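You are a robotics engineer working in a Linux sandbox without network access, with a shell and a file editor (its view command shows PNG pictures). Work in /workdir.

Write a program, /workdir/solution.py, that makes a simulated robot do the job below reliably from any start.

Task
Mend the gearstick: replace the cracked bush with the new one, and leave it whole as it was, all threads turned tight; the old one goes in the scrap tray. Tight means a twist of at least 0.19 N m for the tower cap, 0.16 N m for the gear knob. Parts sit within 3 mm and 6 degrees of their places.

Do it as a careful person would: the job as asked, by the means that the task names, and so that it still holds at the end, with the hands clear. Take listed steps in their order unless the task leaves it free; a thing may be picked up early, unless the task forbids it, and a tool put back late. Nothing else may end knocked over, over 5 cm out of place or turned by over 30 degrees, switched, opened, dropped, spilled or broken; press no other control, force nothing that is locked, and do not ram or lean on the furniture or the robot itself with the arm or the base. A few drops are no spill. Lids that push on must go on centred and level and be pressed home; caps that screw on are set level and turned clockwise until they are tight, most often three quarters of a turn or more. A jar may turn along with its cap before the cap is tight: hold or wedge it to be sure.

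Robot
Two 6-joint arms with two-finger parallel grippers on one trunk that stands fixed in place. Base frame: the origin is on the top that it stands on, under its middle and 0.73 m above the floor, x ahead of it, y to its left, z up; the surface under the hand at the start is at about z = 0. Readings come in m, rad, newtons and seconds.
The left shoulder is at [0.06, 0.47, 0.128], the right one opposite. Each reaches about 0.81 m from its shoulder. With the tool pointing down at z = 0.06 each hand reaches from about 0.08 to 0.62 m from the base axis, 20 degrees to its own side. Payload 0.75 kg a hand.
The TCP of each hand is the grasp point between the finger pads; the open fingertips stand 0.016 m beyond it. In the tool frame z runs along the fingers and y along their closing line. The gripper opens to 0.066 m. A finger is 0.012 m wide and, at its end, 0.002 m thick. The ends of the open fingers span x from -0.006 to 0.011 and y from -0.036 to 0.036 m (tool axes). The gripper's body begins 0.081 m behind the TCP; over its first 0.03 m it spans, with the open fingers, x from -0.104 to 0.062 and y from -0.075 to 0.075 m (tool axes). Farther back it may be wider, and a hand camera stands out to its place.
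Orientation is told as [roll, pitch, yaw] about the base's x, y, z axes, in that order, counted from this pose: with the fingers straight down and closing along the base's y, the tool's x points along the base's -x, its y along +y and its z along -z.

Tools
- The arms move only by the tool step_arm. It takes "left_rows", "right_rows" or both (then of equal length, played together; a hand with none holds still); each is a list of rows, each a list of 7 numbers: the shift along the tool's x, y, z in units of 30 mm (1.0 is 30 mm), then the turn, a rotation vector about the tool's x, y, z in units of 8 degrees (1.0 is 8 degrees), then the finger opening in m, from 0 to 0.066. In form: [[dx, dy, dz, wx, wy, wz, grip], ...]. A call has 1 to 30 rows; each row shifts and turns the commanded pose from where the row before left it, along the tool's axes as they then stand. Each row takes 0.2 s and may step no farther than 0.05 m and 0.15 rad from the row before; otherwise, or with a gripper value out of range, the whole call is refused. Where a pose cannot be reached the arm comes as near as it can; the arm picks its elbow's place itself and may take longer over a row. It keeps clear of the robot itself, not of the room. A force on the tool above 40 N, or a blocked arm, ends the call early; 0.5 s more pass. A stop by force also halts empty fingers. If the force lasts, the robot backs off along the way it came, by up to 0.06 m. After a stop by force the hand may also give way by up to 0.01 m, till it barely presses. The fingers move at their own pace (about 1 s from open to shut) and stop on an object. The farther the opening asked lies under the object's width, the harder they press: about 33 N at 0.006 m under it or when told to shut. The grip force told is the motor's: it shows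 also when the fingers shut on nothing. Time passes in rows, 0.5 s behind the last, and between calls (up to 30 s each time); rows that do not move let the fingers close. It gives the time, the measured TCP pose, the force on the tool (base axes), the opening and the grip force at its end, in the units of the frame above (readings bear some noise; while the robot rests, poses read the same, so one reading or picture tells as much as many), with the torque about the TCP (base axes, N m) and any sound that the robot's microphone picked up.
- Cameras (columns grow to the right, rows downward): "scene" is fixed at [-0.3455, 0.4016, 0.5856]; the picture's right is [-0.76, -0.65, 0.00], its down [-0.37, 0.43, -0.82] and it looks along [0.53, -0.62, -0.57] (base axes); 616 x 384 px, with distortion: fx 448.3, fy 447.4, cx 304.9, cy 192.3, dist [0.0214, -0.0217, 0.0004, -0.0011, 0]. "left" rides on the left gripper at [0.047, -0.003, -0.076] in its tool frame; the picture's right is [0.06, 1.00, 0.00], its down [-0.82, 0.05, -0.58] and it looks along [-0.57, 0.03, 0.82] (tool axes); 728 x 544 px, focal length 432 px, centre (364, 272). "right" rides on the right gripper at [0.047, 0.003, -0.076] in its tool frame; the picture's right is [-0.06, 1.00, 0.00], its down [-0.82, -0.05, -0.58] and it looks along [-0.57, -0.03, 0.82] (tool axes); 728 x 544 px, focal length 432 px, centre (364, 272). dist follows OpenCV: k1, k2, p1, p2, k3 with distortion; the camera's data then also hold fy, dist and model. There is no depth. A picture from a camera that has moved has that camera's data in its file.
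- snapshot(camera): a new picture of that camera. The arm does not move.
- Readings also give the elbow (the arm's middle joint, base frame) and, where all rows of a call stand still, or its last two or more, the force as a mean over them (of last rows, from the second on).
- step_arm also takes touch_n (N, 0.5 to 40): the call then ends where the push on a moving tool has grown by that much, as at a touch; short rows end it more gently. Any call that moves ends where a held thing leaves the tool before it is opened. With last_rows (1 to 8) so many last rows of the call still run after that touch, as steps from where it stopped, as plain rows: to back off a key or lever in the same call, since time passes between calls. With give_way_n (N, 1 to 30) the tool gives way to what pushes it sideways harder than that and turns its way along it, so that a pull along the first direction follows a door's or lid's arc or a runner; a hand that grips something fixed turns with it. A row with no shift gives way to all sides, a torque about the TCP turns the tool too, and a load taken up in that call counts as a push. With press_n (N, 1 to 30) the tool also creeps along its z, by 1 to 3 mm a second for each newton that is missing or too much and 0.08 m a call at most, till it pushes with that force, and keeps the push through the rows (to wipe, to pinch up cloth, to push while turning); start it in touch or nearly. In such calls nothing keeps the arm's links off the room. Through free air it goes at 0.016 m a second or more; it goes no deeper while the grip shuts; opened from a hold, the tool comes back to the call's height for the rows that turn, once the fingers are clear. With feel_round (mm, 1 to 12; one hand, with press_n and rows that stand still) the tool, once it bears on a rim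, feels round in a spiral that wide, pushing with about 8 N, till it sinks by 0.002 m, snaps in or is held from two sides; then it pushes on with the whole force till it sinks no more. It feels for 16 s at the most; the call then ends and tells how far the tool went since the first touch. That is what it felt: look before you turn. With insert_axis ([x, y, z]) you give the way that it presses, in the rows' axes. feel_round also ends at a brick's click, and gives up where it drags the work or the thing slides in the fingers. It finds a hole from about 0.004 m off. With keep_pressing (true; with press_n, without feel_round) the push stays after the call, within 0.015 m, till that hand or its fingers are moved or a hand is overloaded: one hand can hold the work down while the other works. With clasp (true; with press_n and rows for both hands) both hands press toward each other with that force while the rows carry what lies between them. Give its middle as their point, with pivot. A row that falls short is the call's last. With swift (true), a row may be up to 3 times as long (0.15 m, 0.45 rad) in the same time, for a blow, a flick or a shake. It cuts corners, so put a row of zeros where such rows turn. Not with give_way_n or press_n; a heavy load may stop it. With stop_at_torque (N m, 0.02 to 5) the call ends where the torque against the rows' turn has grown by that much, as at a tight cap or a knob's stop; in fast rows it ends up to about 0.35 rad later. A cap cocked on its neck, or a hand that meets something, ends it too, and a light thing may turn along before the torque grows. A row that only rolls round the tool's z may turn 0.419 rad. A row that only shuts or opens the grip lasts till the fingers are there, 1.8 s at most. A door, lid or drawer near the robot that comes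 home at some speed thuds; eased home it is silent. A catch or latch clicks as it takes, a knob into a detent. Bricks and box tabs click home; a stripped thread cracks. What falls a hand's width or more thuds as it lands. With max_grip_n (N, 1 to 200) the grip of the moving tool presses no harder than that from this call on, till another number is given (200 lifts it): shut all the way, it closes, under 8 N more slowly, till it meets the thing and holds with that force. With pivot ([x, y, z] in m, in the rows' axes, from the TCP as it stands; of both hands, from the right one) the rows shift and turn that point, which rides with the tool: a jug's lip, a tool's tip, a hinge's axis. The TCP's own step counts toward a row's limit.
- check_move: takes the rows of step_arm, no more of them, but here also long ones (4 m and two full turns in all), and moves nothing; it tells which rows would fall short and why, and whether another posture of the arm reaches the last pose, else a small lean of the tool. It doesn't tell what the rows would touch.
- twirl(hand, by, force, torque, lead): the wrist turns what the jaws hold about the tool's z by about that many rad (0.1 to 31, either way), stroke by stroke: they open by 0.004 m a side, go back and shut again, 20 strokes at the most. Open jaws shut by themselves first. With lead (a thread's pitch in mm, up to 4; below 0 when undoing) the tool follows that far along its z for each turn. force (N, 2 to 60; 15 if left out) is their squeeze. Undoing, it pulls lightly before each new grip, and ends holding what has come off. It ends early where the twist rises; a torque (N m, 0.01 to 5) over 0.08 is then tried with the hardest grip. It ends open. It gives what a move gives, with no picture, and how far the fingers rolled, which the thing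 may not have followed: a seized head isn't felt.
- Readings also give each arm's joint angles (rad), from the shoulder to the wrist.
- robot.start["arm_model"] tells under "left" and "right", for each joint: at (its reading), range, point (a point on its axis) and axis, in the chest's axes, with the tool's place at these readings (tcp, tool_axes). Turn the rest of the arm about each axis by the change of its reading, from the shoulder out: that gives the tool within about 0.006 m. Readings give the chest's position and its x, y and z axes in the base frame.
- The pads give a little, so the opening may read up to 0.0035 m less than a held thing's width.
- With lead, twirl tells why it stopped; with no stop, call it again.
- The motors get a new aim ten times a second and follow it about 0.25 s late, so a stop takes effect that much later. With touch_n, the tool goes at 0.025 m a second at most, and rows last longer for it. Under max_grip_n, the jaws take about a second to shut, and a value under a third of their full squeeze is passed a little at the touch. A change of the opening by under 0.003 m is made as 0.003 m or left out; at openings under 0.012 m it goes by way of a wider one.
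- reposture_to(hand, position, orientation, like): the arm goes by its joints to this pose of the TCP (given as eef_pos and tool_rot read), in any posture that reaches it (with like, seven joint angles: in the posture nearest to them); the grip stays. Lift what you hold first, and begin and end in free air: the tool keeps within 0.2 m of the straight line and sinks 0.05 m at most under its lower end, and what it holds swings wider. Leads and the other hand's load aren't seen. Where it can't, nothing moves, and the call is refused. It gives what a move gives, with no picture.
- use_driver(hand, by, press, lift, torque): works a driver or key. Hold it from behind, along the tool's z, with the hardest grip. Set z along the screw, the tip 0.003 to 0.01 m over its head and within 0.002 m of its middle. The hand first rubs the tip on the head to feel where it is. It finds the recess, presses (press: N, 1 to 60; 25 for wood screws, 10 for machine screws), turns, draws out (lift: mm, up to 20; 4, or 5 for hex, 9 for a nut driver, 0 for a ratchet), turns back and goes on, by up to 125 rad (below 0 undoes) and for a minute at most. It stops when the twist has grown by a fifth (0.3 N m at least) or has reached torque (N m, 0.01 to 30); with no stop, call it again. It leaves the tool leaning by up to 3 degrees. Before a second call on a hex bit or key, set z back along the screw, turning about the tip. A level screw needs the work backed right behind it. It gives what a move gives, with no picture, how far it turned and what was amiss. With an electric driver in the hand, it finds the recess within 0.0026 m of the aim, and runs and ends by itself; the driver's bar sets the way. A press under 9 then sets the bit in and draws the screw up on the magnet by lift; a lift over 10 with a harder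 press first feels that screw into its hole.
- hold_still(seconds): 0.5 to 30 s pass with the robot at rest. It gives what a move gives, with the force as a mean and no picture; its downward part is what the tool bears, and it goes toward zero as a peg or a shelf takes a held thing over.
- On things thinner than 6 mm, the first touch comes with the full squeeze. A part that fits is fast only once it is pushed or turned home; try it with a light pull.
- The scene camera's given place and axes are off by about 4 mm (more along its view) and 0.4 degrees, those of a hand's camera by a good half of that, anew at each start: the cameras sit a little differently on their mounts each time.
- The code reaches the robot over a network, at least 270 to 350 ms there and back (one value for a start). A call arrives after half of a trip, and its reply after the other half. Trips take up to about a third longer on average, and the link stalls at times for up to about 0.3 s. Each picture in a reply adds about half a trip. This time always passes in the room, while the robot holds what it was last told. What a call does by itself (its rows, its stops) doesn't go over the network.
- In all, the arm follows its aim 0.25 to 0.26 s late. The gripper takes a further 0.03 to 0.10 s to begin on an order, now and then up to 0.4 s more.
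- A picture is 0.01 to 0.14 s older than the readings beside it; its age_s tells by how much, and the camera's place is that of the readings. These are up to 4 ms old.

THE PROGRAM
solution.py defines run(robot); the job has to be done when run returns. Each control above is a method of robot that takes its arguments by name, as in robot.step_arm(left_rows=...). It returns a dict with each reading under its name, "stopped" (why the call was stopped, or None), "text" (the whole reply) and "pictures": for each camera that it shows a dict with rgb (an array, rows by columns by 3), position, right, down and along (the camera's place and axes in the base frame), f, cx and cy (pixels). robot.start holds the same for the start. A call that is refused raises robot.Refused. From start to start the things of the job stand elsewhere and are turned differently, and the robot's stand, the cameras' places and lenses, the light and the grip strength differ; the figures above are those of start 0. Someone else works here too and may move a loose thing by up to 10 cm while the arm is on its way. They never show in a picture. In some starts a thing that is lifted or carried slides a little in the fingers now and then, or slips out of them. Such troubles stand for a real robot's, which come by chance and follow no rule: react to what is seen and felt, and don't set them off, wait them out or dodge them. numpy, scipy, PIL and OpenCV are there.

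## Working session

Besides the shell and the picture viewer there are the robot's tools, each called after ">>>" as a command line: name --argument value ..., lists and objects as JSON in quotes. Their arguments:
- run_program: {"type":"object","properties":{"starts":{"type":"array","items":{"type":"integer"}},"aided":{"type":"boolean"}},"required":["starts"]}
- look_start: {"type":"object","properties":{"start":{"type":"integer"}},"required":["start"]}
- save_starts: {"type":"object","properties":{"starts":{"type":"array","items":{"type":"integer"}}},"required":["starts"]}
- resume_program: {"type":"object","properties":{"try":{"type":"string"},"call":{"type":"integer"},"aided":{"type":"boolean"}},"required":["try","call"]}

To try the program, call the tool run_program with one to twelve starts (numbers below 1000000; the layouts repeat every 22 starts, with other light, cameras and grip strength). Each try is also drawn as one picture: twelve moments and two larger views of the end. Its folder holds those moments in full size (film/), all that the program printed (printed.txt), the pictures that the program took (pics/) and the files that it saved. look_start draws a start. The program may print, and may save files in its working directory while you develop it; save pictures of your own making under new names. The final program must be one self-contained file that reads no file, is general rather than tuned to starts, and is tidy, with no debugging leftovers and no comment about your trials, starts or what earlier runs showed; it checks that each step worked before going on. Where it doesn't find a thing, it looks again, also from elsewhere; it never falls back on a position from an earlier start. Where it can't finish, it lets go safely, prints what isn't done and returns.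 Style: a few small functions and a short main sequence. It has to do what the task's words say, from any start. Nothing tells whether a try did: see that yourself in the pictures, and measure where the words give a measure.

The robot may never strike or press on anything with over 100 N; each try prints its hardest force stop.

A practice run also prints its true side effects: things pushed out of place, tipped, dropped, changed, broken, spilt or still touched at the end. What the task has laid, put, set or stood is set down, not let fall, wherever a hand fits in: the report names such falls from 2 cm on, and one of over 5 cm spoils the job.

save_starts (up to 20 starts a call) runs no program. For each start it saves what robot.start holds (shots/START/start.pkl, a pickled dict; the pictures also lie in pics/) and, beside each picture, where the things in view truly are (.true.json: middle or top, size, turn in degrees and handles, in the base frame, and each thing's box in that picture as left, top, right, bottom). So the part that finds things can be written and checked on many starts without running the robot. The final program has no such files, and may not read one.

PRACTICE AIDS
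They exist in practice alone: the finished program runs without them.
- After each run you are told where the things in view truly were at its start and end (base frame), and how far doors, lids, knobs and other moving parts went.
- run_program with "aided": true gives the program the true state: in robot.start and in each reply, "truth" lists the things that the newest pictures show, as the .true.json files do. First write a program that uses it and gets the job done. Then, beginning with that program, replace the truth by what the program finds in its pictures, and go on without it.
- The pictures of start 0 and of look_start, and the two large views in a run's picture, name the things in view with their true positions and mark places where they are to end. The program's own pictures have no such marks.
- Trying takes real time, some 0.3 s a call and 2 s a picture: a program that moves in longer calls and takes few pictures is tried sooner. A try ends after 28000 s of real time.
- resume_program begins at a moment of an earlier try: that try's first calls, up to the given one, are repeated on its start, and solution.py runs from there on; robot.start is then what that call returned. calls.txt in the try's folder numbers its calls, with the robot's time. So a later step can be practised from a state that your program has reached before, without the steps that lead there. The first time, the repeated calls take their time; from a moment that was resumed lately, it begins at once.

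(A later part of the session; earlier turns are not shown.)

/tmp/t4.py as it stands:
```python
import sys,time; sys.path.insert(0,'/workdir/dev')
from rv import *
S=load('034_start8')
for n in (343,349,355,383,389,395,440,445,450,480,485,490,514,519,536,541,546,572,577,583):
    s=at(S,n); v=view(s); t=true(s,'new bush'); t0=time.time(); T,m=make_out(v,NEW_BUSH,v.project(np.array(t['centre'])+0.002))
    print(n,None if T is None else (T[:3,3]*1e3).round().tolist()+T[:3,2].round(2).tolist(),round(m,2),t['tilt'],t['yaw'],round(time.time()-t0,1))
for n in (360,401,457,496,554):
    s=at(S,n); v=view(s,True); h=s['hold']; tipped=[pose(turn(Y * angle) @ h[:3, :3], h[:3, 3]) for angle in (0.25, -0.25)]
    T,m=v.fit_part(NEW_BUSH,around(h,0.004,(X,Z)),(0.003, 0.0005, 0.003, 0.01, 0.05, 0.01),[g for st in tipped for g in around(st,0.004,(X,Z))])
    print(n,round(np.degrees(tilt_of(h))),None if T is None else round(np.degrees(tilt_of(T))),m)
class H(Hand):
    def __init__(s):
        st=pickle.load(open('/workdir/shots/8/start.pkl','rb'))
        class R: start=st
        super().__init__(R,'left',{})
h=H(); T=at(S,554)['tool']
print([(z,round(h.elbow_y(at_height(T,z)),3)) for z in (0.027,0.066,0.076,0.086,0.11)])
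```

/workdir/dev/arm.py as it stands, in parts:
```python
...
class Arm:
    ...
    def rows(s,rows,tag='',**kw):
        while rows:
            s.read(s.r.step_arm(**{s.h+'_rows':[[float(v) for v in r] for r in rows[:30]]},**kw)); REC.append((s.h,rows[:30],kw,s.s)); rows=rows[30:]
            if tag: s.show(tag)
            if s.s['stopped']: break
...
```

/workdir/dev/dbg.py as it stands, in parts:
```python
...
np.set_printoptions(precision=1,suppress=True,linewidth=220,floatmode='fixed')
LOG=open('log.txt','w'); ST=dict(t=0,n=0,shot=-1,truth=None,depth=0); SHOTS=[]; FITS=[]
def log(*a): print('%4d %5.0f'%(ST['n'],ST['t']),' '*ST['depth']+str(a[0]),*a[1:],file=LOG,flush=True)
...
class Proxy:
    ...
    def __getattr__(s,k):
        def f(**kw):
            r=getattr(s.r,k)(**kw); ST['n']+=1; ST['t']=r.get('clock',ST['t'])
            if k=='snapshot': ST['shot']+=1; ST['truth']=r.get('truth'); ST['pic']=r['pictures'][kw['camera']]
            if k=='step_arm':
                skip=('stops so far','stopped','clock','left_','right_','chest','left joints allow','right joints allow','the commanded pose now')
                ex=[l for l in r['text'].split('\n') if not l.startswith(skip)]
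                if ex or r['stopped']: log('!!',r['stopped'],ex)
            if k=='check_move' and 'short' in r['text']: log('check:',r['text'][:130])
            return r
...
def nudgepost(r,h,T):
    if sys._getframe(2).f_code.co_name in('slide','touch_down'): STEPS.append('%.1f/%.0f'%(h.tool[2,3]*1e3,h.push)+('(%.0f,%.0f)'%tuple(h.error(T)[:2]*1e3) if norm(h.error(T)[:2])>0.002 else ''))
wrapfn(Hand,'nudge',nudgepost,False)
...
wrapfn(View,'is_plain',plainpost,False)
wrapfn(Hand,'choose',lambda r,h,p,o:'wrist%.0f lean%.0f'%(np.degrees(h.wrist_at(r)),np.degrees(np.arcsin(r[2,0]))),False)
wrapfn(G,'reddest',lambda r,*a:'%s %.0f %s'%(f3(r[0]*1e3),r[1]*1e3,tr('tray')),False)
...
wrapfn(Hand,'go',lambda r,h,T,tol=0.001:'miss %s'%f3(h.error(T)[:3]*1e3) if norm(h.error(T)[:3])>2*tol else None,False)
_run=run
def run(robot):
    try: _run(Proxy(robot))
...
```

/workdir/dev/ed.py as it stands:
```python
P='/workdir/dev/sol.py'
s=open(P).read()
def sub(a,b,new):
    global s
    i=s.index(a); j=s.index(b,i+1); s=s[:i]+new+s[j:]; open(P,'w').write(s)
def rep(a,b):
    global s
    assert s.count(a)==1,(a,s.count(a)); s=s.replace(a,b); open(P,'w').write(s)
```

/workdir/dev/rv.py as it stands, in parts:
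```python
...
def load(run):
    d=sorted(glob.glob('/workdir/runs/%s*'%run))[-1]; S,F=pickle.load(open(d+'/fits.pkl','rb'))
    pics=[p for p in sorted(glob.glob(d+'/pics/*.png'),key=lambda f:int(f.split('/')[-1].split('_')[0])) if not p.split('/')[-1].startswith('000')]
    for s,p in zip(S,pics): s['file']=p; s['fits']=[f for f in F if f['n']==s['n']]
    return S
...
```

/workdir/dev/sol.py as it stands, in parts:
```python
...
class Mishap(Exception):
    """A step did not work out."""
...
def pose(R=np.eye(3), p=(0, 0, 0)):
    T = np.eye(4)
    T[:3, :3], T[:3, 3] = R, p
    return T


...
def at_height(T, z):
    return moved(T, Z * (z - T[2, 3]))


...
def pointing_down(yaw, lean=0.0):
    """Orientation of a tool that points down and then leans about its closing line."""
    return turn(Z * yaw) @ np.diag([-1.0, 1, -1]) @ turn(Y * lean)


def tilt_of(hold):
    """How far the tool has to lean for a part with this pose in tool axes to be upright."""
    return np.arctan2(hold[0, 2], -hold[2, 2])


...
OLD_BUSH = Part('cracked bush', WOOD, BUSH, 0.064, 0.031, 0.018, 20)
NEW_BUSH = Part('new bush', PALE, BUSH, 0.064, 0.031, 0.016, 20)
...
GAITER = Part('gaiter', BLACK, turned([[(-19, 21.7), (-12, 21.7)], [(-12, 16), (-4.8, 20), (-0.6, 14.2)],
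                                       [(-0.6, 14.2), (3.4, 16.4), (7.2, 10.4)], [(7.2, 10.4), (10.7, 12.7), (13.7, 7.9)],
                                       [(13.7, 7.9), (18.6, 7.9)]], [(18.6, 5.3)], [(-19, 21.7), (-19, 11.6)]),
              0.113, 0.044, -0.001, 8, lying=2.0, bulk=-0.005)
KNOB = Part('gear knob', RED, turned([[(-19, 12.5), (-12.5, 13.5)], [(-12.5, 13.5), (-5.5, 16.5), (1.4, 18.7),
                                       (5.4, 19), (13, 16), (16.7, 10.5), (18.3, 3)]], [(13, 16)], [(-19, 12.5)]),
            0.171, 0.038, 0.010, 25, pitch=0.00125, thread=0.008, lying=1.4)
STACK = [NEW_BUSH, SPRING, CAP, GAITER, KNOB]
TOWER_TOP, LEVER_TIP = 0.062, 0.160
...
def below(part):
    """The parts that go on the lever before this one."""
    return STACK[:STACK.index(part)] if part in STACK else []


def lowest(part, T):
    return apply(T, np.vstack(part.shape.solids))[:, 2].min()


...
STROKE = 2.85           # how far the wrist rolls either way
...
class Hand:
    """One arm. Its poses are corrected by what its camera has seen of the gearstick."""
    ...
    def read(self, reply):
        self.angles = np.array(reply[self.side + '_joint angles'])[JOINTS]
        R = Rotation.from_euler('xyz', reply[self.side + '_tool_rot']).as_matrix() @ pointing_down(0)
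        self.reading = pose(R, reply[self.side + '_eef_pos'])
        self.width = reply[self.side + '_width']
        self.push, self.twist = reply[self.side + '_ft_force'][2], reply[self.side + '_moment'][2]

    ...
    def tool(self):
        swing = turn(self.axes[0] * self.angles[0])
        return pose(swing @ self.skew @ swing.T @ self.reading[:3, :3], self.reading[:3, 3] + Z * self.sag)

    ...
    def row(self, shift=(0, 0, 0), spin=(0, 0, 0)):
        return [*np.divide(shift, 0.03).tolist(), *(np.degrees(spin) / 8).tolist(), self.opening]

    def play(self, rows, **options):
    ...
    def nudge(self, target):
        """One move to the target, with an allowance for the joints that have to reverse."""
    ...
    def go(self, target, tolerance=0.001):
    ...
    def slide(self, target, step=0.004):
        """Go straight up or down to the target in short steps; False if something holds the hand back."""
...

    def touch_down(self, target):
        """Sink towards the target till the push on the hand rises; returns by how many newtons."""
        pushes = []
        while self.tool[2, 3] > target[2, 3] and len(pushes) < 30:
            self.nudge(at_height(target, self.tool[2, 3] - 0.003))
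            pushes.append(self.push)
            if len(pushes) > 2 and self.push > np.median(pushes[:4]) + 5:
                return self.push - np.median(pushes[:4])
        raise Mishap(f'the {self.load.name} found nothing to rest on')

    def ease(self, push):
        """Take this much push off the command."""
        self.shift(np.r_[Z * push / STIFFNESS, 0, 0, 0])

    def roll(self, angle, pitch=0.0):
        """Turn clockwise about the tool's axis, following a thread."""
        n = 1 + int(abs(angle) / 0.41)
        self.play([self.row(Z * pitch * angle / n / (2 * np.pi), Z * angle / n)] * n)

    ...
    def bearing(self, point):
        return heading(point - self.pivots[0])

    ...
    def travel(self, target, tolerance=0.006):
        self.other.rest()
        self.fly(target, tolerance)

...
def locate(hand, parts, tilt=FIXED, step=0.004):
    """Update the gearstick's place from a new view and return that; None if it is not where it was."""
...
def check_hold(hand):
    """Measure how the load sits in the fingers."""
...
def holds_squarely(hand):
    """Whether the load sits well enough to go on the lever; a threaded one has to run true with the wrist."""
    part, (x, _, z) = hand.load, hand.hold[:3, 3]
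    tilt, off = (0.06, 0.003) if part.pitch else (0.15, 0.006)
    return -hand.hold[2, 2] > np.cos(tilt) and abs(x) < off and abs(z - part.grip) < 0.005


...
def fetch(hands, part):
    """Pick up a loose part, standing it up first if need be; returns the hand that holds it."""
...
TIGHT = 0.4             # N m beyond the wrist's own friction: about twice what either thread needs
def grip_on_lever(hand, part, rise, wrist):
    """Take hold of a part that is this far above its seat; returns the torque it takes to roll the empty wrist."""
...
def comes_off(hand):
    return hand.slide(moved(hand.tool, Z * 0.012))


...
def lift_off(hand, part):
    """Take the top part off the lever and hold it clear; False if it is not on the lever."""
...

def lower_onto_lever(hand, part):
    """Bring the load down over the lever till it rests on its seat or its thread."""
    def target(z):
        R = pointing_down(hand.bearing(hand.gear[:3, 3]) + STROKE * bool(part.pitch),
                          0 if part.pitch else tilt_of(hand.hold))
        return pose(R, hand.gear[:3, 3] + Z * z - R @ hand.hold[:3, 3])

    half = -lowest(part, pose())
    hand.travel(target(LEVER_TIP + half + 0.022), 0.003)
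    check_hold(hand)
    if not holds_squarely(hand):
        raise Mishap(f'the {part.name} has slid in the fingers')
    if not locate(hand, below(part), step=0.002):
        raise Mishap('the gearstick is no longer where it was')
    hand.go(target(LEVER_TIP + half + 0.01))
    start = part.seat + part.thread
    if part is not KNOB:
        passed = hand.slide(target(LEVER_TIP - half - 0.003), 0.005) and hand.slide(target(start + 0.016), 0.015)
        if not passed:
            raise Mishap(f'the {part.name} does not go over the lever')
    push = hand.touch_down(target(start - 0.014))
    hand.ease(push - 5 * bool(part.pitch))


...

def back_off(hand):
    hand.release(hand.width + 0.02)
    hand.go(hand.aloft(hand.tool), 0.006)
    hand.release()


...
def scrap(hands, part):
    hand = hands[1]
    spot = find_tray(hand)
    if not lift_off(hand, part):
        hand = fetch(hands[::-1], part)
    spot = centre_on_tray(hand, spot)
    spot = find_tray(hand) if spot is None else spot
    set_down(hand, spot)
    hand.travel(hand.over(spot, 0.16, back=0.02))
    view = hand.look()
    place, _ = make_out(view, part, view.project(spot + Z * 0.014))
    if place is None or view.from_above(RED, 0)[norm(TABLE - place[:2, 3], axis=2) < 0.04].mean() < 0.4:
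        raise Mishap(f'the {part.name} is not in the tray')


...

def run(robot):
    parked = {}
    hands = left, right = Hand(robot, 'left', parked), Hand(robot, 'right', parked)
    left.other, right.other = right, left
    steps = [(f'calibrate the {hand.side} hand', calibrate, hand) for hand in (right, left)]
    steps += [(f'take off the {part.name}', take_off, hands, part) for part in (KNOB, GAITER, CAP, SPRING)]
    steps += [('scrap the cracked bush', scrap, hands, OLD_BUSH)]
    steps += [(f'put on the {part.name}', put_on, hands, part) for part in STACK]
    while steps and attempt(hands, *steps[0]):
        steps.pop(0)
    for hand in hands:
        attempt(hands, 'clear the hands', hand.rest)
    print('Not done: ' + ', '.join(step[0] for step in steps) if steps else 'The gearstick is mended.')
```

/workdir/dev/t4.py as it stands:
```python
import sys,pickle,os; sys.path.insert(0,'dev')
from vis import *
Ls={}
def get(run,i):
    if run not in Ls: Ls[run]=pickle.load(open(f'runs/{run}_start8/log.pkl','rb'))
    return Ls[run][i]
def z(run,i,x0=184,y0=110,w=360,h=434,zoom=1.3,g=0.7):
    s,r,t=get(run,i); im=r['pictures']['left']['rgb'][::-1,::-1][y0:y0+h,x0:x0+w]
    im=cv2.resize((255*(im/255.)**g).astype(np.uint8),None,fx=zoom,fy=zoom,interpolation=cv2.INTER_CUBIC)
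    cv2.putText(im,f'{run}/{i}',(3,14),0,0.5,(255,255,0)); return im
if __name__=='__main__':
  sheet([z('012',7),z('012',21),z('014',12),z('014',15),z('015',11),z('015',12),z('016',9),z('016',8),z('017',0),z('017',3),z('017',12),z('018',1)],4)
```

```bash
cd /workdir; sed -i "s/skip=('stops so far',/skip=('head pan','stops so far',/" dev/dbg.py; sed -i '/head pan/d' runs/038_start14/log.txt; sed -i 's/| cut -c1-\${3:-190}; done/| cut -c1-${3:-190} | head -30; done/' dev/S; sed -i 's/| cut -c1-\${5:-200}$/| cut -c1-${5:-200} | head -70/' dev/R; dev/R 038_start11 735 800 'free_spot|choose|twists' 170; echo; dev/R 038_start12 355 400 'free_spot|twists' 170
```

```text
737 check_hold [-1.4 -0.1 -0.3] tilt-0.4 sc0.95 c0.95 l p[175.0 38.6 199.6] w35.7 Fz3 Mz0.05 q7 0.03 TRUE [178,39,199] t1
738 locate sc0.78 g[176.2 37.8] yaw-0.2 sag-7.6 TRUE [179,39,31] t0
745 !! stopped in row 2 (left hand): the held thing left the tool; 
745 MISHAP stopped in row 2 (left hand): the held thing left the tool; 
745 let_go left
749 put_on gaiter
751 locate sc0.74 g[176.8 38.2] yaw-0.0 sag-6.5 TRUE [179,39,31] t0
751 height_on_lever gaiter 0.6 sc0.87 c0.91 TRUE [179,39,113] t0
755 locate sc0.81 g[177.4 38.1] yaw-0.1 sag-6.4 TRUE [179,39,31] t0
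755 height_on_lever gaiter 0.2 sc0.88 c0.95 TRUE [179,39,113] t0
755 put_on gear knob
756 locate sc0.79 g[177.4 38.3] yaw-0.1 sag-6.2 TRUE [179,39,31] t0
756 height_on_lever gear knob None sc0.10 TRUE [300,61,19] t0
758 find_part gear knob [298.7 67.4 18.8] ax[-0.1 0.3 89.7] TRUE [300,61,19] t0 
758 pick_up gear knob left
765 find_part gear knob [297.8 58.6 20.5] ax[-0.8 1.3 88.5] TRUE [300,61,19] t0 
768 make_out [297.6 58.1 21.1] ax[-0.4 0.9 89.0] sc0.87 c0.95 TRUE [300,61,19] t0 
774 grasp l p[297.8 58.2 29.8] w36.5 Fz1 Mz-0.12 q7 -0.24
776 check_hold [-0.6 0.0 9.2] tilt-0.4 sc0.90 c0.95 l p[296.9 58.2 65.5] w36.5 Fz-6 Mz-0.08 q7 -0.24 TRUE [299,60,55] t1
776 lower_onto_lever gear knob left
781 check_hold [-0.5 -0.0 9.1] tilt-0.5 sc0.94 c0.98 l p[177.3 38.6 211.7] w36.5 Fz4 Mz0.11 q7 2.88 TRUE [180,42,199] t1
782 locate sc0.66 g[176.3 37.5] yaw1.0 sag-8.1 TRUE [179,39,31] t0
789 touch_down 8 to 174 l p[175.9 34.2 187.1] w36.5 Fz10 Mz0.06 q7 2.88 | 185.9/3 178.0/-1 173.7/1 167.8/1 197.3/0 194.4/2 194.1/2 188.4/-2 187.3/2 187.1/10(0,3)
790 start_thread gear knob left
795 slide False to 198 l p[177.0 33.5 186.8] w36.5 Fz1 Mz-0.09 q7 -2.82 | 185.8/-3 188.8/-9 188.9/-13
795 tighten gear knob left

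356 find_part new bush None TRUE [54,243,19] t0 
359 find_part new bush [51.2 246.7 20.7] ax[0.9 -0.3 89.0] TRUE [54,243,19] t0 
359 pick_up new bush left
361 choose wrist-13 lean17
365 find_part new bush [55.0 251.5 21.1] ax[1.6 -1.1 88.1] TRUE [54,243,19] t0 
366 choose wrist-14 lean17
368 make_out [56.1 251.6 21.1] ax[0.8 -1.1 88.6] sc0.94 c0.84 TRUE [54,243,19] t0 
372 grasp l p[56.4 250.3 30.4] w30.5 Fz3 Mz0.04 q7 -0.21
374 MISHAP the new bush cannot be made out in the fingers
374 let_go left
376 check_hold [-1.0 -0.0 9.9] tilt17.2 sc0.77 c0.44 l p[55.7 249.7 70.4] w30.5 Fz-5 Mz0.06 q7 -0.22 TRUE [53,244,59] t1
376 set_down left
377 choose wrist91 lean17
388 touch_down 10 to -0 l p[181.3 247.5 32.0] w30.5 Fz13 Mz-0.02 q7 1.05 | 48.2/3 44.8/2 42.6/3 38.1/4 35.2/3 32.1/6 32.0/13
392 put_on new bush
396 locate sc0.83 g[133.9 -6.5] yaw-177.7 sag0.2 TRUE [131,-13,31] t0
396 is_plain 0.91
396 height_on_lever new bush None sc0.59 c0.64 TRUE [176,246,19] t0
399 find_part new bush [175.5 249.7 13.4] ax[-0.4 3.4 86.6] TRUE [176,246,19] t0 
399 pick_up new bush left
```

```bash
cd /workdir/dev; cp sol.py sol_v038.py; cat > /tmp/e.py <<'EOF'
from ed import *
sub("    def touch_down(self, target):", "    def ease(self, push):", '''    def touch_down(self, target):
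        """Sink towards the target till the push on the hand rises; returns by how many newtons."""
        pushes = []
        while self.tool[2, 3] > target[2, 3] and len(pushes) < 30:
            self.nudge(at_height(target, self.tool[2, 3] - 0.003))
            pushes.append(self.push)
            friction = max(np.median(pushes[:4]), 3)
            if len(pushes) > 2 and self.push > friction + 5:
                return self.push - friction
        raise Mishap(f'the {self.load.name} found nothing to rest on')

''')
sub("def lower_onto_lever(hand, part):", "def back_off(hand):", '''def on_lever(hand, z):
    """The tool pose that has the middle of the load on the lever's axis at height z."""
    foot, threaded = hand.gear[:3, 3], bool(hand.load.pitch)
    R = pointing_down(hand.bearing(foot) + STROKE * threaded, 0 if threaded else tilt_of(hand.hold))
    return pose(R, foot + Z * z - R @ hand.hold[:3, 3])


def settle(hand, part):
    """Let the load come to rest on its seat, or press lightly on the start of its thread."""
    push = hand.touch_down(on_lever(hand, part.seat + part.thread - 0.014))
    hand.ease(push - 5 * bool(part.pitch))


def lower_onto_lever(hand, part):
    half = -lowest(part, pose())
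    hand.travel(on_lever(hand, LEVER_TIP + half + 0.022), 0.003)
    check_hold(hand)
    if not holds_squarely(hand):
        raise Mishap(f'the {part.name} has slid in the fingers')
    if not locate(hand, below(part), step=0.002):
        raise Mishap('the gearstick is no longer where it was')
    hand.go(on_lever(hand, LEVER_TIP + half + 0.01))
    if part is not KNOB:
        for z, step in ((LEVER_TIP - half - 0.003, 0.005), (part.seat + part.thread + 0.016, 0.015)):
            if not hand.slide(on_lever(hand, z), step):
                raise Mishap(f'the {part.name} does not go over the lever')
    settle(hand, part)


def start_thread(hand, part):
    """Turn the load onto its thread; it is kept in the hand till a pull shows that it has caught."""
    for _ in range(3):
        hand.roll(2 * STROKE, part.pitch)
        if not comes_off(hand):
            return
        hand.roll(-2 * STROKE)
        settle(hand, part)
    raise Mishap(f'the {part.name} does not catch its thread')


def tighten(hand, part, rise):
    """Screw a part down stroke by stroke, in smaller steps once the twist begins to rise."""
    frictions = []
    for _ in range(12):
        frictions.append(grip_on_lever(hand, part, rise, STROKE))
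        hand.play([hand.row()], max_grip_n=200)
        rolled = twist = 0.0
        while rolled < 2 * STROKE - 0.15:
            step = 0.2 if twist < TIGHT / 3 else 0.08
            hand.roll(step, part.pitch)
            rolled, twist = rolled + step, hand.twist - np.median(frictions)
            if twist > TIGHT:
                return
        rise = max(rise - part.pitch * STROKE / np.pi, 0)
    raise Mishap(f'the {part.name} does not come tight')


''')
rep('''    if not lift_off(hand, part):
        hand = fetch(hands[::-1], part)
''','''    if not lift_off(hand, part) and fetch(hands[::-1], part) is not hand:
        lower_onto_lever(hand.other, part)      # the lever is where one hand can pass it to the other
        back_off(hand.other)
        if not lift_off(hand, part):
            raise Mishap(f'the {part.name} has not changed hands')
''')
EOF
PYTHONPATH=. python3 /tmp/e.py
python3 - <<'EOF'
s=open('/workdir/dev/dbg.py').read()
s=s.replace("""            r=getattr(s.r,k)(**kw); ST['n']+=1;""","""            if k=='step_arm' and ST.get('drop'):
                key=[x for x in kw if x.endswith('_rows')][0]; rows=kw[key]; ST['drop']=0; cut=int(RNG.integers(0,len(rows)))
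                if cut: s.r.step_arm(**{key:rows[:cut]}); ST['n']+=1
                s.r.step_arm(**{key:[[0]*6+[0.066]]}); ST['n']+=1; kw={key:[[0]*7]*8}; log('INJECTED DROP')
            r=getattr(s.r,k)(**kw); ST['n']+=1;""")
s=s.replace("_run=run\n","""DROPS={}
RNG=np.random.default_rng(0)
_fly=Hand.fly; _shift=Hand.shift
def fly(h,*a):
    if h.load:
        who=sys._getframe(2).f_code.co_name; key=(h.load.name,who)
        if key in DROPS: ST['arm']=DROPS.pop(key)
    try: return _fly(h,*a)
    finally: ST.pop('arm',None)
def shift(h,m):
    if 'arm' in ST and norm(m[:2])>0.03: ST.pop('arm'); ST['drop']=1
    return _shift(h,m)
Hand.fly=fly; Hand.shift=shift
_run=run
""")
s=s.replace("def run(robot):\n","""def run(robot):
    global RNG
    RNG=np.random.default_rng(int(abs(np.sum(robot.start['left_eef_pos'])+np.sum(robot.start['right_joint angles']))*1e4))
    if INJECT:
        keys=[(p.name,w) for p in STACK for w in ('set_down','lower_onto_lever') if (p,w)!=(NEW_BUSH,'set_down')]+[(OLD_BUSH.name,'centre_on_tray')]
        for i in RNG.permutation(len(keys))[:INJECT]: DROPS[keys[i]]=1
        log('plan',list(DROPS))
""")
s=s.replace("LOG=open(","INJECT=0\nLOG=open(")
s=s.replace("STEPS.append('%.1f/%.0f'%(h.tool[2,3]*1e3,h.push)+","STEPS.append('%.1f/%.0f'%(h.tool[2,3]*1e3,h.push)+('w%.0f'%(h.width*1e3) if h.load is GAITER else '')+")
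open('/workdir/dev/dbg.py','w').write(s)
EOF
cat > mk <<'EOF'
#!/bin/bash
cd /workdir; cat dev/sol.py dev/dbg.py | sed "s/^INJECT=0/INJECT=${1:-0}/" > solution.py; python3 -m py_compile solution.py
EOF
./mk 3; grep -n "^INJECT" ../solution.py
```

```text
1076:INJECT=3
```

>>> run_program --starts '[17,18,19,20]' --aided true

```text
start 17: the program ran to its end; ended at 1014 s after 778 calls; force stops 0; side effects: none; picture: runs/039_start17/film.png
truly, at the start (base frame, m): gearstick middle [0.18, 0.035, 0.031], turned -90.0 degrees; gear lever rod middle [0.18, 0.035, 0.093], turned -90.0 degrees; new bush middle [0.136, 0.225, 0.019], turned -45.0 degrees; lever gaiter middle [0.18, 0.035, 0.113], turned -90.0 degrees; tower cap middle [0.18, 0.035, 0.077], turned -90.0 degrees; gear knob middle [0.18, 0.035, 0.169], turned -90.0 degrees; scrap tray top [0.187, -0.178, 0.004], turned 62.0 degrees; scrap tray middle [0.187, -0.178, 0.018], turned -118.0 degrees; gearstick leaflet middle [0.544, 0.071, 0.133], turned -111.0 degrees; spare parts board middle [0.212, 0.264, 0.005], turned -114.0 degrees; yellow test lead middle [0.353, -0.43, 0.003]; yellow plug middle [0.509, -0.41, 0.007], turned 90.0 degrees; red test lead middle [0.353, 0.5, 0.003]; red plug middle [0.509, 0.48, 0.007], turned 90.0 degrees
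truly, at the end (base frame, m): gearstick middle [0.18, 0.035, 0.031], turned -90.0 degrees; gear lever rod middle [0.18, 0.035, 0.093], turned -88.0 degrees; new bush middle [0.136, 0.225, 0.019], turned -45.0 degrees; lever spring middle [0.268, 0.273, 0.017], turned -60.0 degrees; lever gaiter middle [0.072, 0.151, 0.019], turned -108.0 degrees; tower cap middle [0.227, 0.208, 0.032], turned -18.0 degrees; gear knob middle [0.296, 0.073, 0.019], turned -136.0 degrees; cracked bush middle [0.2, -0.169, 0.014], turned -107.0 degrees; scrap tray top [0.187, -0.178, 0.004], turned 62.0 degrees; spare parts board middle [0.212, 0.264, 0.005], turned -114.0 degrees; yellow test lead middle [0.353, -0.43, 0.003]; blue test lead middle [0.353, -0.49, 0.003]; scrap tray middle [0.187, -0.178, 0.018], turned -118.0 degrees; red test lead middle [0.353, 0.5, 0.003]; yellow plug middle [0.509, -0.41, 0.007], turned 90.0 degrees; green test lead middle [0.353, 0.56, 0.003]
Trouble (take off the gaiter): the gaiter is not in the fingers
Trouble (put on the new bush): the new bush is not to be seen
Trouble (put on the new bush): the right hand has no room
Trouble (put on the new bush): the new bush is not as it was seen
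Trouble (put on the new bush): the new bush is not as it was seen
Trouble (put on the new bush): the new bush is not as it was seen
Trouble (put on the new bush): the right hand has no room
Trouble (put on the new bush): the new bush is not as it was seen
Trouble (put on the new bush): the new bush is not as it was seen
Not done: put on the new bush, put on the spring, put on the tower cap, put on the gaiter, put on the gear knob

start 18: the program ran to its end; ended at 1520 s after 991 calls; force stops 0; side effects: none; picture: runs/039_start18/film.png
truly, at the start (base frame, m): gearstick middle [0.18, 0.035, 0.031], turned -90.0 degrees; new bush middle [0.164, 0.25, 0.019], turned -163.0 degrees; lever gaiter middle [0.18, 0.035, 0.113], turned -90.0 degrees; tower cap middle [0.18, 0.035, 0.077], turned -90.0 degrees; gear knob middle [0.18, 0.035, 0.169], turned -90.0 degrees; scrap tray top [0.081, -0.245, 0.004], turned 90.0 degrees; gearstick leaflet middle [0.53, 0.084, 0.133], turned -72.0 degrees; spare parts board middle [0.216, 0.276, 0.005], turned -60.0 degrees; scrap tray middle [0.081, -0.245, 0.018], turned -90.0 degrees; yellow test lead middle [0.353, -0.43, 0.003]; yellow plug middle [0.509, -0.41, 0.007], turned 90.0 degrees; blue test lead middle [0.353, -0.49, 0.003]; yellow plug middle [0.509, -0.45, 0.007], turned 90.0 degrees; blue plug middle [0.509, -0.47, 0.007], turned 90.0 degrees
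truly, at the end (base frame, m): gearstick middle [0.179, 0.038, 0.031], turned -90.0 degrees; gear lever rod middle [0.179, 0.038, 0.093], turned -90.0 degrees; lever gaiter middle [0.179, 0.038, 0.113], turned 145.0 degrees; tower cap middle [0.179, 0.038, 0.077], turned 127.0 degrees; gear knob middle [0.278, 0.065, 0.018], turned -11.0 degrees; cracked bush middle [0.084, -0.221, 0.014], turned -77.0 degrees; scrap tray top [0.081, -0.245, 0.004], turned 90.0 degrees; spare parts board middle [0.216, 0.276, 0.005], turned -60.0 degrees; yellow test lead middle [0.353, -0.43, 0.003]; blue test lead middle [0.353, -0.49, 0.003]; red test lead middle [0.353, 0.5, 0.003]; scrap tray middle [0.081, -0.245, 0.018], turned -90.0 degrees; yellow plug middle [0.509, -0.41, 0.007], turned 90.0 degrees; green test lead middle [0.353, 0.56, 0.003]; yellow plug middle [0.509, -0.45, 0.007], turned 90.0 degrees; blue plug middle [0.509, -0.47, 0.007], turned 90.0 degrees
Trouble (take off the gear knob): the gear knob is not in the fingers
Trouble (take off the gaiter): the gaiter is not in the fingers
Trouble (take off the spring): the spring is not in the fingers
Trouble (put on the spring): the spring has slid in the fingers
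Trouble (put on the gear knob): the gear knob is not as it was seen
Trouble (put on the gear knob): the gear knob is not as it was seen
Trouble (put on the gear knob): the gear knob is not as it was seen
Trouble (put on the gear knob): the gear knob is not as it was seen
Trouble (put on the gear knob): the gear knob is not as it was seen
Trouble (put on the gear knob): the gear knob is not as it was seen
Trouble (put on the gear knob): the gear knob is not as it was seen
Trouble (put on the gear knob): the gear knob is not as it was seen
Not done: put on the gear knob

start 19: the program ran to its end; ended at 1833 s after 1229 calls; force stops 0; side effects: none; picture: runs/039_start19/film.png
truly, at the start (base frame, m): gearstick middle [0.13, -0.015, 0.031], turned -90.0 degrees; lever gaiter middle [0.13, -0.015, 0.113], turned -90.0 degrees; tower cap middle [0.13, -0.015, 0.077], turned -90.0 degrees; gear knob middle [0.13, -0.015, 0.169], turned -90.0 degrees; scrap tray top [0.025, -0.211, 0.004], turned 88.0 degrees; gearstick leaflet middle [0.503, 0.071, 0.133], turned -87.0 degrees; yellow test lead middle [0.303, -0.48, 0.003]; yellow plug middle [0.459, -0.46, 0.007], turned 90.0 degrees; blue test lead middle [0.303, -0.54, 0.003]; yellow plug middle [0.459, -0.5, 0.007], turned 90.0 degrees; blue plug middle [0.459, -0.52, 0.007], turned 90.0 degrees; blue plug middle [0.459, -0.56, 0.007], turned 90.0 degrees; spare parts board middle [0.094, 0.236, 0.005], turned -81.0 degrees; scrap tray middle [0.025, -0.211, 0.018], turned -92.0 degrees
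truly, at the end (base frame, m): gearstick middle [0.128, -0.011, 0.031], turned -92.0 degrees; gear lever rod middle [0.128, -0.011, 0.093], turned -94.0 degrees; lever gaiter middle [0.127, -0.01, 0.113], turned -92.0 degrees; tower cap middle [0.128, -0.011, 0.077], turned 179.0 degrees; gear knob middle [0.128, -0.011, 0.169], turned 84.0 degrees; cracked bush middle [0.025, -0.183, 0.014], turned -78.0 degrees; scrap tray top [0.025, -0.211, 0.004], turned 88.0 degrees; red test lead middle [0.303, 0.45, 0.003]; yellow test lead middle [0.303, -0.48, 0.003]; green test lead middle [0.303, 0.51, 0.003]; red plug middle [0.459, 0.43, 0.007], turned 90.0 degrees; red plug middle [0.459, 0.47, 0.007], turned 90.0 degrees; yellow plug middle [0.459, -0.46, 0.007], turned 90.0 degrees; blue test lead middle [0.303, -0.54, 0.003]; spare parts board middle [0.097, 0.24, 0.005], turned -81.0 degrees; green plug middle [0.459, 0.49, 0.007], turned 90.0 degrees
Trouble (scrap the cracked bush): the cracked bush is not in the fingers
Trouble (scrap the cracked bush): stopped in row 2 (right hand): the held thing left the tool; the commanded pose is now the measured one
Trouble (put on the tower cap): the tower cap is not in the fingers
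Trouble (put on the gear knob): the gear knob is not in the fingers
Trouble (put on the gear knob): the left hand did not get where it was sent
Trouble (put on the gear knob): the left hand did not get where it was sent
The gearstick is mended.

start 20: the program ran to its end; ended at 1304 s after 770 calls; force stops 0; side effects: none; picture: runs/039_start20/film.png
truly, at the start (base frame, m): gearstick middle [0.13, -0.015, 0.031], turned -90.0 degrees; new bush middle [0.114, 0.227, 0.019], turned 158.0 degrees; lever gaiter middle [0.13, -0.015, 0.113], turned -90.0 degrees; tower cap middle [0.13, -0.015, 0.077], turned -90.0 degrees; gear knob middle [0.13, -0.015, 0.169], turned -90.0 degrees; scrap tray top [0.099, -0.231, 0.004], turned 62.0 degrees; red plug middle [0.459, 0.47, 0.007], turned 90.0 degrees; green plug middle [0.459, 0.49, 0.007], turned 90.0 degrees; red plug middle [0.459, 0.43, 0.007], turned 90.0 degrees; green plug middle [0.459, 0.53, 0.007], turned 90.0 degrees; white plug middle [0.459, 0.55, 0.007], turned 90.0 degrees; red test lead middle [0.303, 0.45, 0.003]; green test lead middle [0.303, 0.51, 0.003]; white plug middle [0.459, 0.59, 0.007], turned 90.0 degrees; white test lead middle [0.303, 0.57, 0.003]; gearstick leaflet middle [0.487, -0.057, 0.133], turned -71.0 degrees
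truly, at the end (base frame, m): gearstick middle [0.13, -0.014, 0.031], turned -90.0 degrees; gear lever rod middle [0.13, -0.014, 0.093], turned -90.0 degrees; new bush middle [0.13, -0.014, 0.064], turned 154.0 degrees; lever gaiter middle [0.204, 0.11, 0.019], turned -66.0 degrees; tower cap middle [0.278, 0.101, 0.023], turned 5.0 degrees; gear knob middle [0.242, 0.037, 0.019], turned -110.0 degrees; cracked bush middle [0.107, -0.205, 0.014], turned -95.0 degrees; scrap tray top [0.099, -0.23, 0.004], turned 62.0 degrees; red test lead middle [0.303, 0.45, 0.003]; yellow test lead middle [0.303, -0.48, 0.003]; green test lead middle [0.303, 0.51, 0.003]; red plug middle [0.459, 0.43, 0.007], turned 90.0 degrees; scrap tray middle [0.099, -0.23, 0.018], turned -118.0 degrees; yellow plug middle [0.459, -0.46, 0.007], turned 90.0 degrees; red plug middle [0.459, 0.47, 0.007], turned 90.0 degrees; blue test lead middle [0.303, -0.54, 0.003]
Trouble (put on the new bush): the new bush is not in the fingers
Trouble (put on the new bush): the new bush is not on its seat
Trouble (put on the spring): the spring is not in the fingers
Trouble (put on the spring): the spring is not to be seen
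Trouble (put on the spring): the spring is not to be seen
Trouble (put on the spring): the spring is not to be seen
Trouble (put on the spring): the spring is not to be seen
Trouble (put on the spring): the spring is not to be seen
Trouble (put on the spring): the spring is not to be seen
Trouble (put on the spring): the spring is not to be seen
Not done: put on the spring, put on the tower cap, put on the gaiter, put on the gear knob
```

```bash
cd /workdir; n=$(grep -m1 "put_on new bush" runs/039_start17/log.txt | awk '{print $1}'); dev/R 039_start17 $n $((n+90)) 'free_spot|twists|locate|is_plain|height_on' 170
```

```text
348 make_out [199.9 -168.5 12.2] ax[-0.2 0.0 89.8] sc0.94 c0.71 TRUE [200,-169,14] t0 
348 put_on new bush
356 find_part new bush None TRUE [136,225,19] t0 
359 find_part new bush None TRUE [136,225,19] t0 
362 find_part new bush None TRUE [136,225,19] t0 
364 find_part new bush None TRUE [136,225,19] t0 
369 find_part new bush None TRUE [136,225,19] t0 
372 find_part new bush None TRUE [136,225,19] t0 
375 find_part new bush None TRUE [136,225,19] t0 
377 find_part new bush None TRUE [136,225,19] t0 
377 MISHAP the new bush is not to be seen
377 put_on new bush
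385 find_part new bush None TRUE [136,225,19] t0 
388 find_part new bush None TRUE [136,225,19] t0 
391 find_part new bush None TRUE [136,225,19] t0 
393 find_part new bush [9.6 -74.8 17.0] ax[83.6 2.2 -6.0] TRUE [136,225,19] t0 
393 pick_up new bush right
395 choose wrist-7 lean-37
402 find_part new bush [136.4 253.2 10.7] ax[-0.1 -1.6 88.4] TRUE [136,225,19] t0 
403 check: right hand would fall short: row 3,4 (row 3: the arm is stretched; short by 0.117 m and 0.384 rad; no clear posture reaches the l
404 check: right hand would fall short: row 3,4 (row 3: the arm is stretched; short by 0.116 m and 0.401 rad; no clear posture reaches the l
405 check: right hand would fall short: row 3,4 (row 3: the arm is stretched; short by 0.119 m and 0.401 rad; no clear posture reaches the l
406 check: right hand would fall short: row 3,4 (row 3: the arm is stretched; short by 0.118 m and 0.454 rad; no clear posture reaches the l
407 check: right hand would fall short: row 3,4 (row 3: the arm is stretched; short by 0.124 m and 0.419 rad; no clear posture reaches the l
408 check: right hand would fall short: row 3,4 (row 3: the arm is stretched; short by 0.118 m and 0.489 rad; no clear posture reaches the l
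409 check: right hand would fall short: row 3,4 (row 3: the arm is stretched; short by 0.128 m and 0.454 rad; no clear posture reaches the l
410 check: right hand would fall short: row 3,4 (row 3: the arm is stretched; short by 0.121 m and 0.559 rad; no clear posture reaches the l
411 check: right hand would fall short: row 3,4 (row 3: the arm is stretched; short by 0.133 m and 0.506 rad; no clear posture reaches the l
412 check: right hand would fall short: row 3,4 (row 3: the arm is stretched; short by 0.126 m and 0.628 rad; no clear posture reaches the l
413 check: right hand would fall short: row 3,4 (row 3: the arm is stretched; short by 0.14 m and 0.593 rad; no clear posture reaches the la
414 check: right hand would fall short: row 3,4 (row 3: the arm is stretched; short by 0.131 m and 0.716 rad; no clear posture reaches the l
415 check: right hand would fall short: row 3,4 (row 3: the arm is stretched; short by 0.149 m and 0.681 rad; no clear posture reaches the l
416 check: right hand would fall short: row 3,4 (row 3: the arm is stretched; short by 0.138 m and 0.82 rad; no clear posture reaches the la
417 check: right hand would fall short: row 3,4 (row 3: the arm is stretched; short by 0.158 m and 0.803 rad; no clear posture reaches the l
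418 check: right hand would fall short: row 2,3,4 (row 2: the arm would meet the robot's body; short by 0.065 m and 0.297 rad; no clear pos
419 check: right hand would fall short: row 3,4 (row 3: the arm is stretched; short by 0.168 m and 0.925 rad; no clear posture reaches the l
420 check: right hand would fall short: row 2,3,4 (row 2: the arm would meet the robot's body; short by 0.074 m and 0.384 rad; no clear pos
421 check: right hand would fall short: row 3,4 (row 3: the arm is stretched; short by 0.179 m and 1.1 rad; no clear posture reaches the las
422 check: right hand would fall short: row 2,3,4 (row 2: the arm would meet the robot's body; short by 0.08 m and 0.471 rad; no clear post
423 check: right hand would fall short: row 3,4 (row 3: the arm is stretched; short by 0.19 m and 1.257 rad; no clear posture reaches the la
424 check: right hand would fall short: row 2,3,4 (row 2: the arm would meet the robot's body; short by 0.086 m and 0.559 rad; no clear pos
425 check: right hand would fall short: row 3,4 (row 3: the arm is stretched; short by 0.133 m and 0.628 rad; no clear posture reaches the l
426 check: right hand would fall short: row 3,4 (row 3: the arm is stretched; short by 0.132 m and 0.646 rad; no clear posture reaches the l
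427 check: right hand would fall short: row 3,4 (row 3: the arm is stretched; short by 0.093 m and 0.192 rad; no clear posture reaches the l
428 check: right hand would fall short: row 3,4 (row 3: the arm is stretched; short by 0.134 m and 0.628 rad; no clear posture reaches the l
429 check: right hand would fall short: row 3,4 (row 3: the arm is stretched; short by 0.132 m and 0.663 rad; no clear posture reaches the l
430 check: right hand would fall short: row 3,4 (row 3: the arm is stretched; short by 0.095 m and 0.244 rad; no clear posture reaches the l
431 check: right hand would fall short: row 3,4 (row 3: the arm is stretched; short by 0.137 m and 0.663 rad; no clear posture reaches the l
432 check: right hand would fall short: row 3,4 (row 3: the arm is stretched; short by 0.1 m and 0.314 rad; no clear posture reaches the las
433 check: right hand would fall short: row 3,4 (row 3: the arm is stretched; short by 0.138 m and 0.681 rad; no clear posture reaches the l
434 check: right hand would fall short: row 3,4 (row 3: the arm is stretched; short by 0.106 m and 0.401 rad; no clear posture reaches the l
435 check: right hand would fall short: row 3,4 (row 3: the arm is stretched; short by 0.141 m and 0.733 rad; no clear posture reaches the l
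436 check: right hand would fall short: row 3,4 (row 3: the arm is stretched; short by 0.115 m and 0.489 rad; no clear posture reaches the l
437 check: right hand would fall short: row 3,4 (row 3: the arm is stretched; short by 0.146 m and 0.785 rad; no clear posture reaches the l
438 check: right hand would fall short: row 3,4 (row 3: the arm is stretched; short by 0.094 m and 0.175 rad; no clear posture reaches the l
```

```bash
cd /workdir; sed -i "s/if k=='check_move' and 'short' in r\['text'\]: log('check:',r\['text'\]\[:130\])/if k=='check_move' and 'short' in r['text']: ST['short']=ST.get('short',0)+1/; s/'wrist%.0f lean%.0f'%(np.degrees(h.wrist_at(r)),np.degrees(np.arcsin(r\[2,0\])))/'wrist%.0f lean%.0f short%d'%(np.degrees(h.wrist_at(r)),np.degrees(np.arcsin(r[2,0])),ST.pop('short',0))/" dev/dbg.py; sed -i '/ check: /d' runs/039*/log.txt; cat dev/V | head -40; dev/V 039_start17 356 359 362 364 -c 2 -s 0.7 -N
```

```text
#!/usr/bin/env python3
"""V run n1 n2 ... : pictures with the best fits drawn in"""
import sys,glob,pickle,numpy as np,cv2,argparse
a=argparse.ArgumentParser();a.add_argument('run');a.add_argument('n',nargs='+',type=int);a.add_argument('-c',type=int,default=3);a.add_argument('-s',type=float,default=0.7);a.add_argument('-z',type=int,default=0);a.add_argument('-N',action='store_true');a=a.parse_args()
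d=sorted(glob.glob('/workdir/runs/%s*'%a.run))[-1]; S,F=pickle.load(open(d+'/fits.pkl','rb')); pics=sorted(glob.glob(d+'/pics/*.png'),key=lambda f:int(f.split('/')[-1].split('_')[0]))
pics=[p for p in pics if not p.split('/')[-1].startswith('000')]; ims=[]
for n in a.n:
    i=min(range(len(S)),key=lambda i:abs(S[i]['n']-n)); im=cv2.imread(pics[i]); fs=[f for f in F if f['n']==S[i]['n']]; fs=[f for f in fs if 'final' in f] or fs
    k=2 if a.z else 1; im=cv2.resize(im,None,fx=k,fy=k,interpolation=cv2.INTER_CUBIC)
    for f,c in zip(fs*(not a.N),[(0,255,255),(255,0,255),(255,255,0),(0,0,255)]*9):
        for u in f['uv'].astype(float): cv2.circle(im,(int(u[0]*k+(k-1)/2+.5),int(u[1]*k+(k-1)/2+.5)),0 if k==1 else 1,c,-1)
    if a.z and fs:
        c=np.clip(fs[-1]['uv'].astype(float).mean(0)*2,(a.z,a.z),(1456-a.z,1088-a.z)).astype(int); im=im[c[1]-a.z:c[1]+a.z,c[0]-a.z:c[0]+a.z]
    im=cv2.resize(im[::-1,::-1].copy(),None,fx=a.s,fy=a.s,interpolation=cv2.INTER_AREA); cv2.putText(im,'%d '%S[i]['n']+' '.join('%.2f'%f['score'] for f in fs[:5]),(3,14),0,.45,(0,255,255)); ims.append(im)
while len(ims)%min(a.c,len(ims)): ims.append(ims[0]*0)
cv2.imwrite('/workdir/pics/m.png',np.vstack([np.hstack(ims[i:i+a.c]) for i in range(0,len(ims),a.c)]))
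```

View /workdir/pics/m.png

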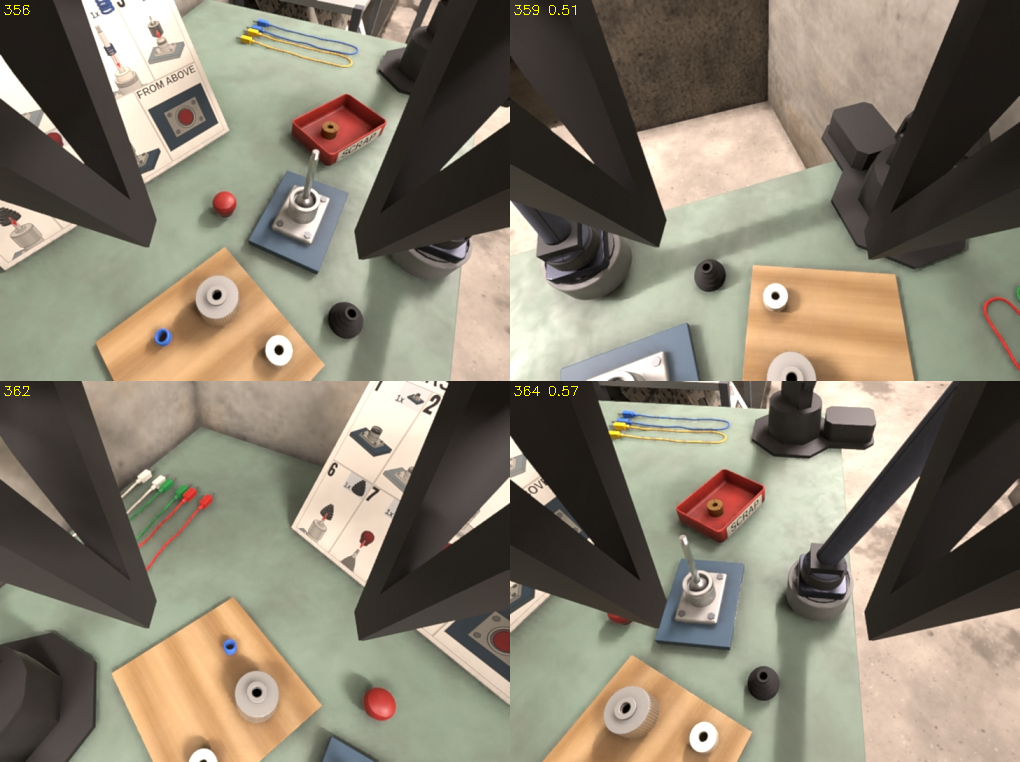

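```bash
cd /workdir/dev; cat rv.py; cat > /tmp/c.py <<'EOF'
from rv import *
import sol
from sol import *
S,F,P=load('039_start17')[:3] if 0 else (None,None,None)
EOF
cat /tmp/t5.py
```

```text
import sys,pickle,glob,json; sys.path.insert(0,'/workdir/dev')
from sol import *
np.set_printoptions(precision=2,suppress=True,linewidth=200)
def load(run):
    d=sorted(glob.glob('/workdir/runs/%s*'%run))[-1]; S,F=pickle.load(open(d+'/fits.pkl','rb'))
    pics=[p for p in sorted(glob.glob(d+'/pics/*.png'),key=lambda f:int(f.split('/')[-1].split('_')[0])) if not p.split('/')[-1].startswith('000')]
    for s,p in zip(S,pics): s['file']=p; s['fits']=[f for f in F if f['n']==s['n']]
    return S
PARTS={p.name:p for p in STACK+[OLD_BUSH]}
def view(s,tool_axes=False):
    pic=dict(rgb=cv2.imread(s['file'])[...,::-1].copy(),f=s['f'][0],cx=s['f'][1],cy=s['f'][2]); T=pose() if tool_axes else s['tool']
    v=View(pic,T@s['mount'],s['mat']); v.hidden=v.silhouette(fingers(s['width']),T,3)
    if s['load'] and not tool_axes: v.hidden|=v.silhouette(PARTS[s['load']].shape.solids,T@s['hold'],6)
    return v
def at(S,n): return min(S,key=lambda s:abs(s['n']-n))
def true(s,name):
    for t in s['truth'] or []:
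        if name in t['name'] and 'centre' in t and 'leaflet' not in t['name']: return t
import sys,time; sys.path.insert(0,'/workdir/dev')
from rv import *
run,name=sys.argv[1:3]; part=PARTS[name]; S=load(run); ims=[]
for n in map(int,sys.argv[3:]):
    s=at(S,n); v=view(s); t=true(s,name); t0=time.time(); T=find_part(v,part,s['gear']); dt=time.time()-t0
    p=np.array(t['centre'])+np.r_[s['gear'][:2,3]-true(s,'gearstick')['centre'][:2],0] if true(s,'gearstick') else np.array(t['centre'])
    T2,m=make_out(v,part,v.project(p if T is None else apply(T,Z*part.bulk)))
    print(n,[None if U is None else (U[:3,3]*1e3).round().tolist()+[round(np.degrees(np.arccos(U[2,2]))),round(np.degrees(heading(U[:3,2])))] for U in(T,T2)],round(m,2),t['centre'],t['tilt'],round(dt,1))
    k=2; im=cv2.imread(s['file']); im[cv2.morphologyEx(v.mask(part.colour),cv2.MORPH_GRADIENT,np.ones((2,2)))>0]=(255,0,0); im=cv2.resize(im,None,fx=k,fy=k)
    if T2 is not None:
        for u in v.project(v.outline([part.shape],T2)[0]): cv2.circle(im,(int(u[0]*k+k/2),int(u[1]*k+k/2)),1,(0,255,255),-1)
    c=(v.project(p)*k).astype(int); ims.append(cv2.copyMakeBorder(im,150,150,150,150,0)[c[1]:c[1]+300,c[0]:c[0]+300])
cv2.imwrite('/workdir/pics/m.png',np.hstack(ims))
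```

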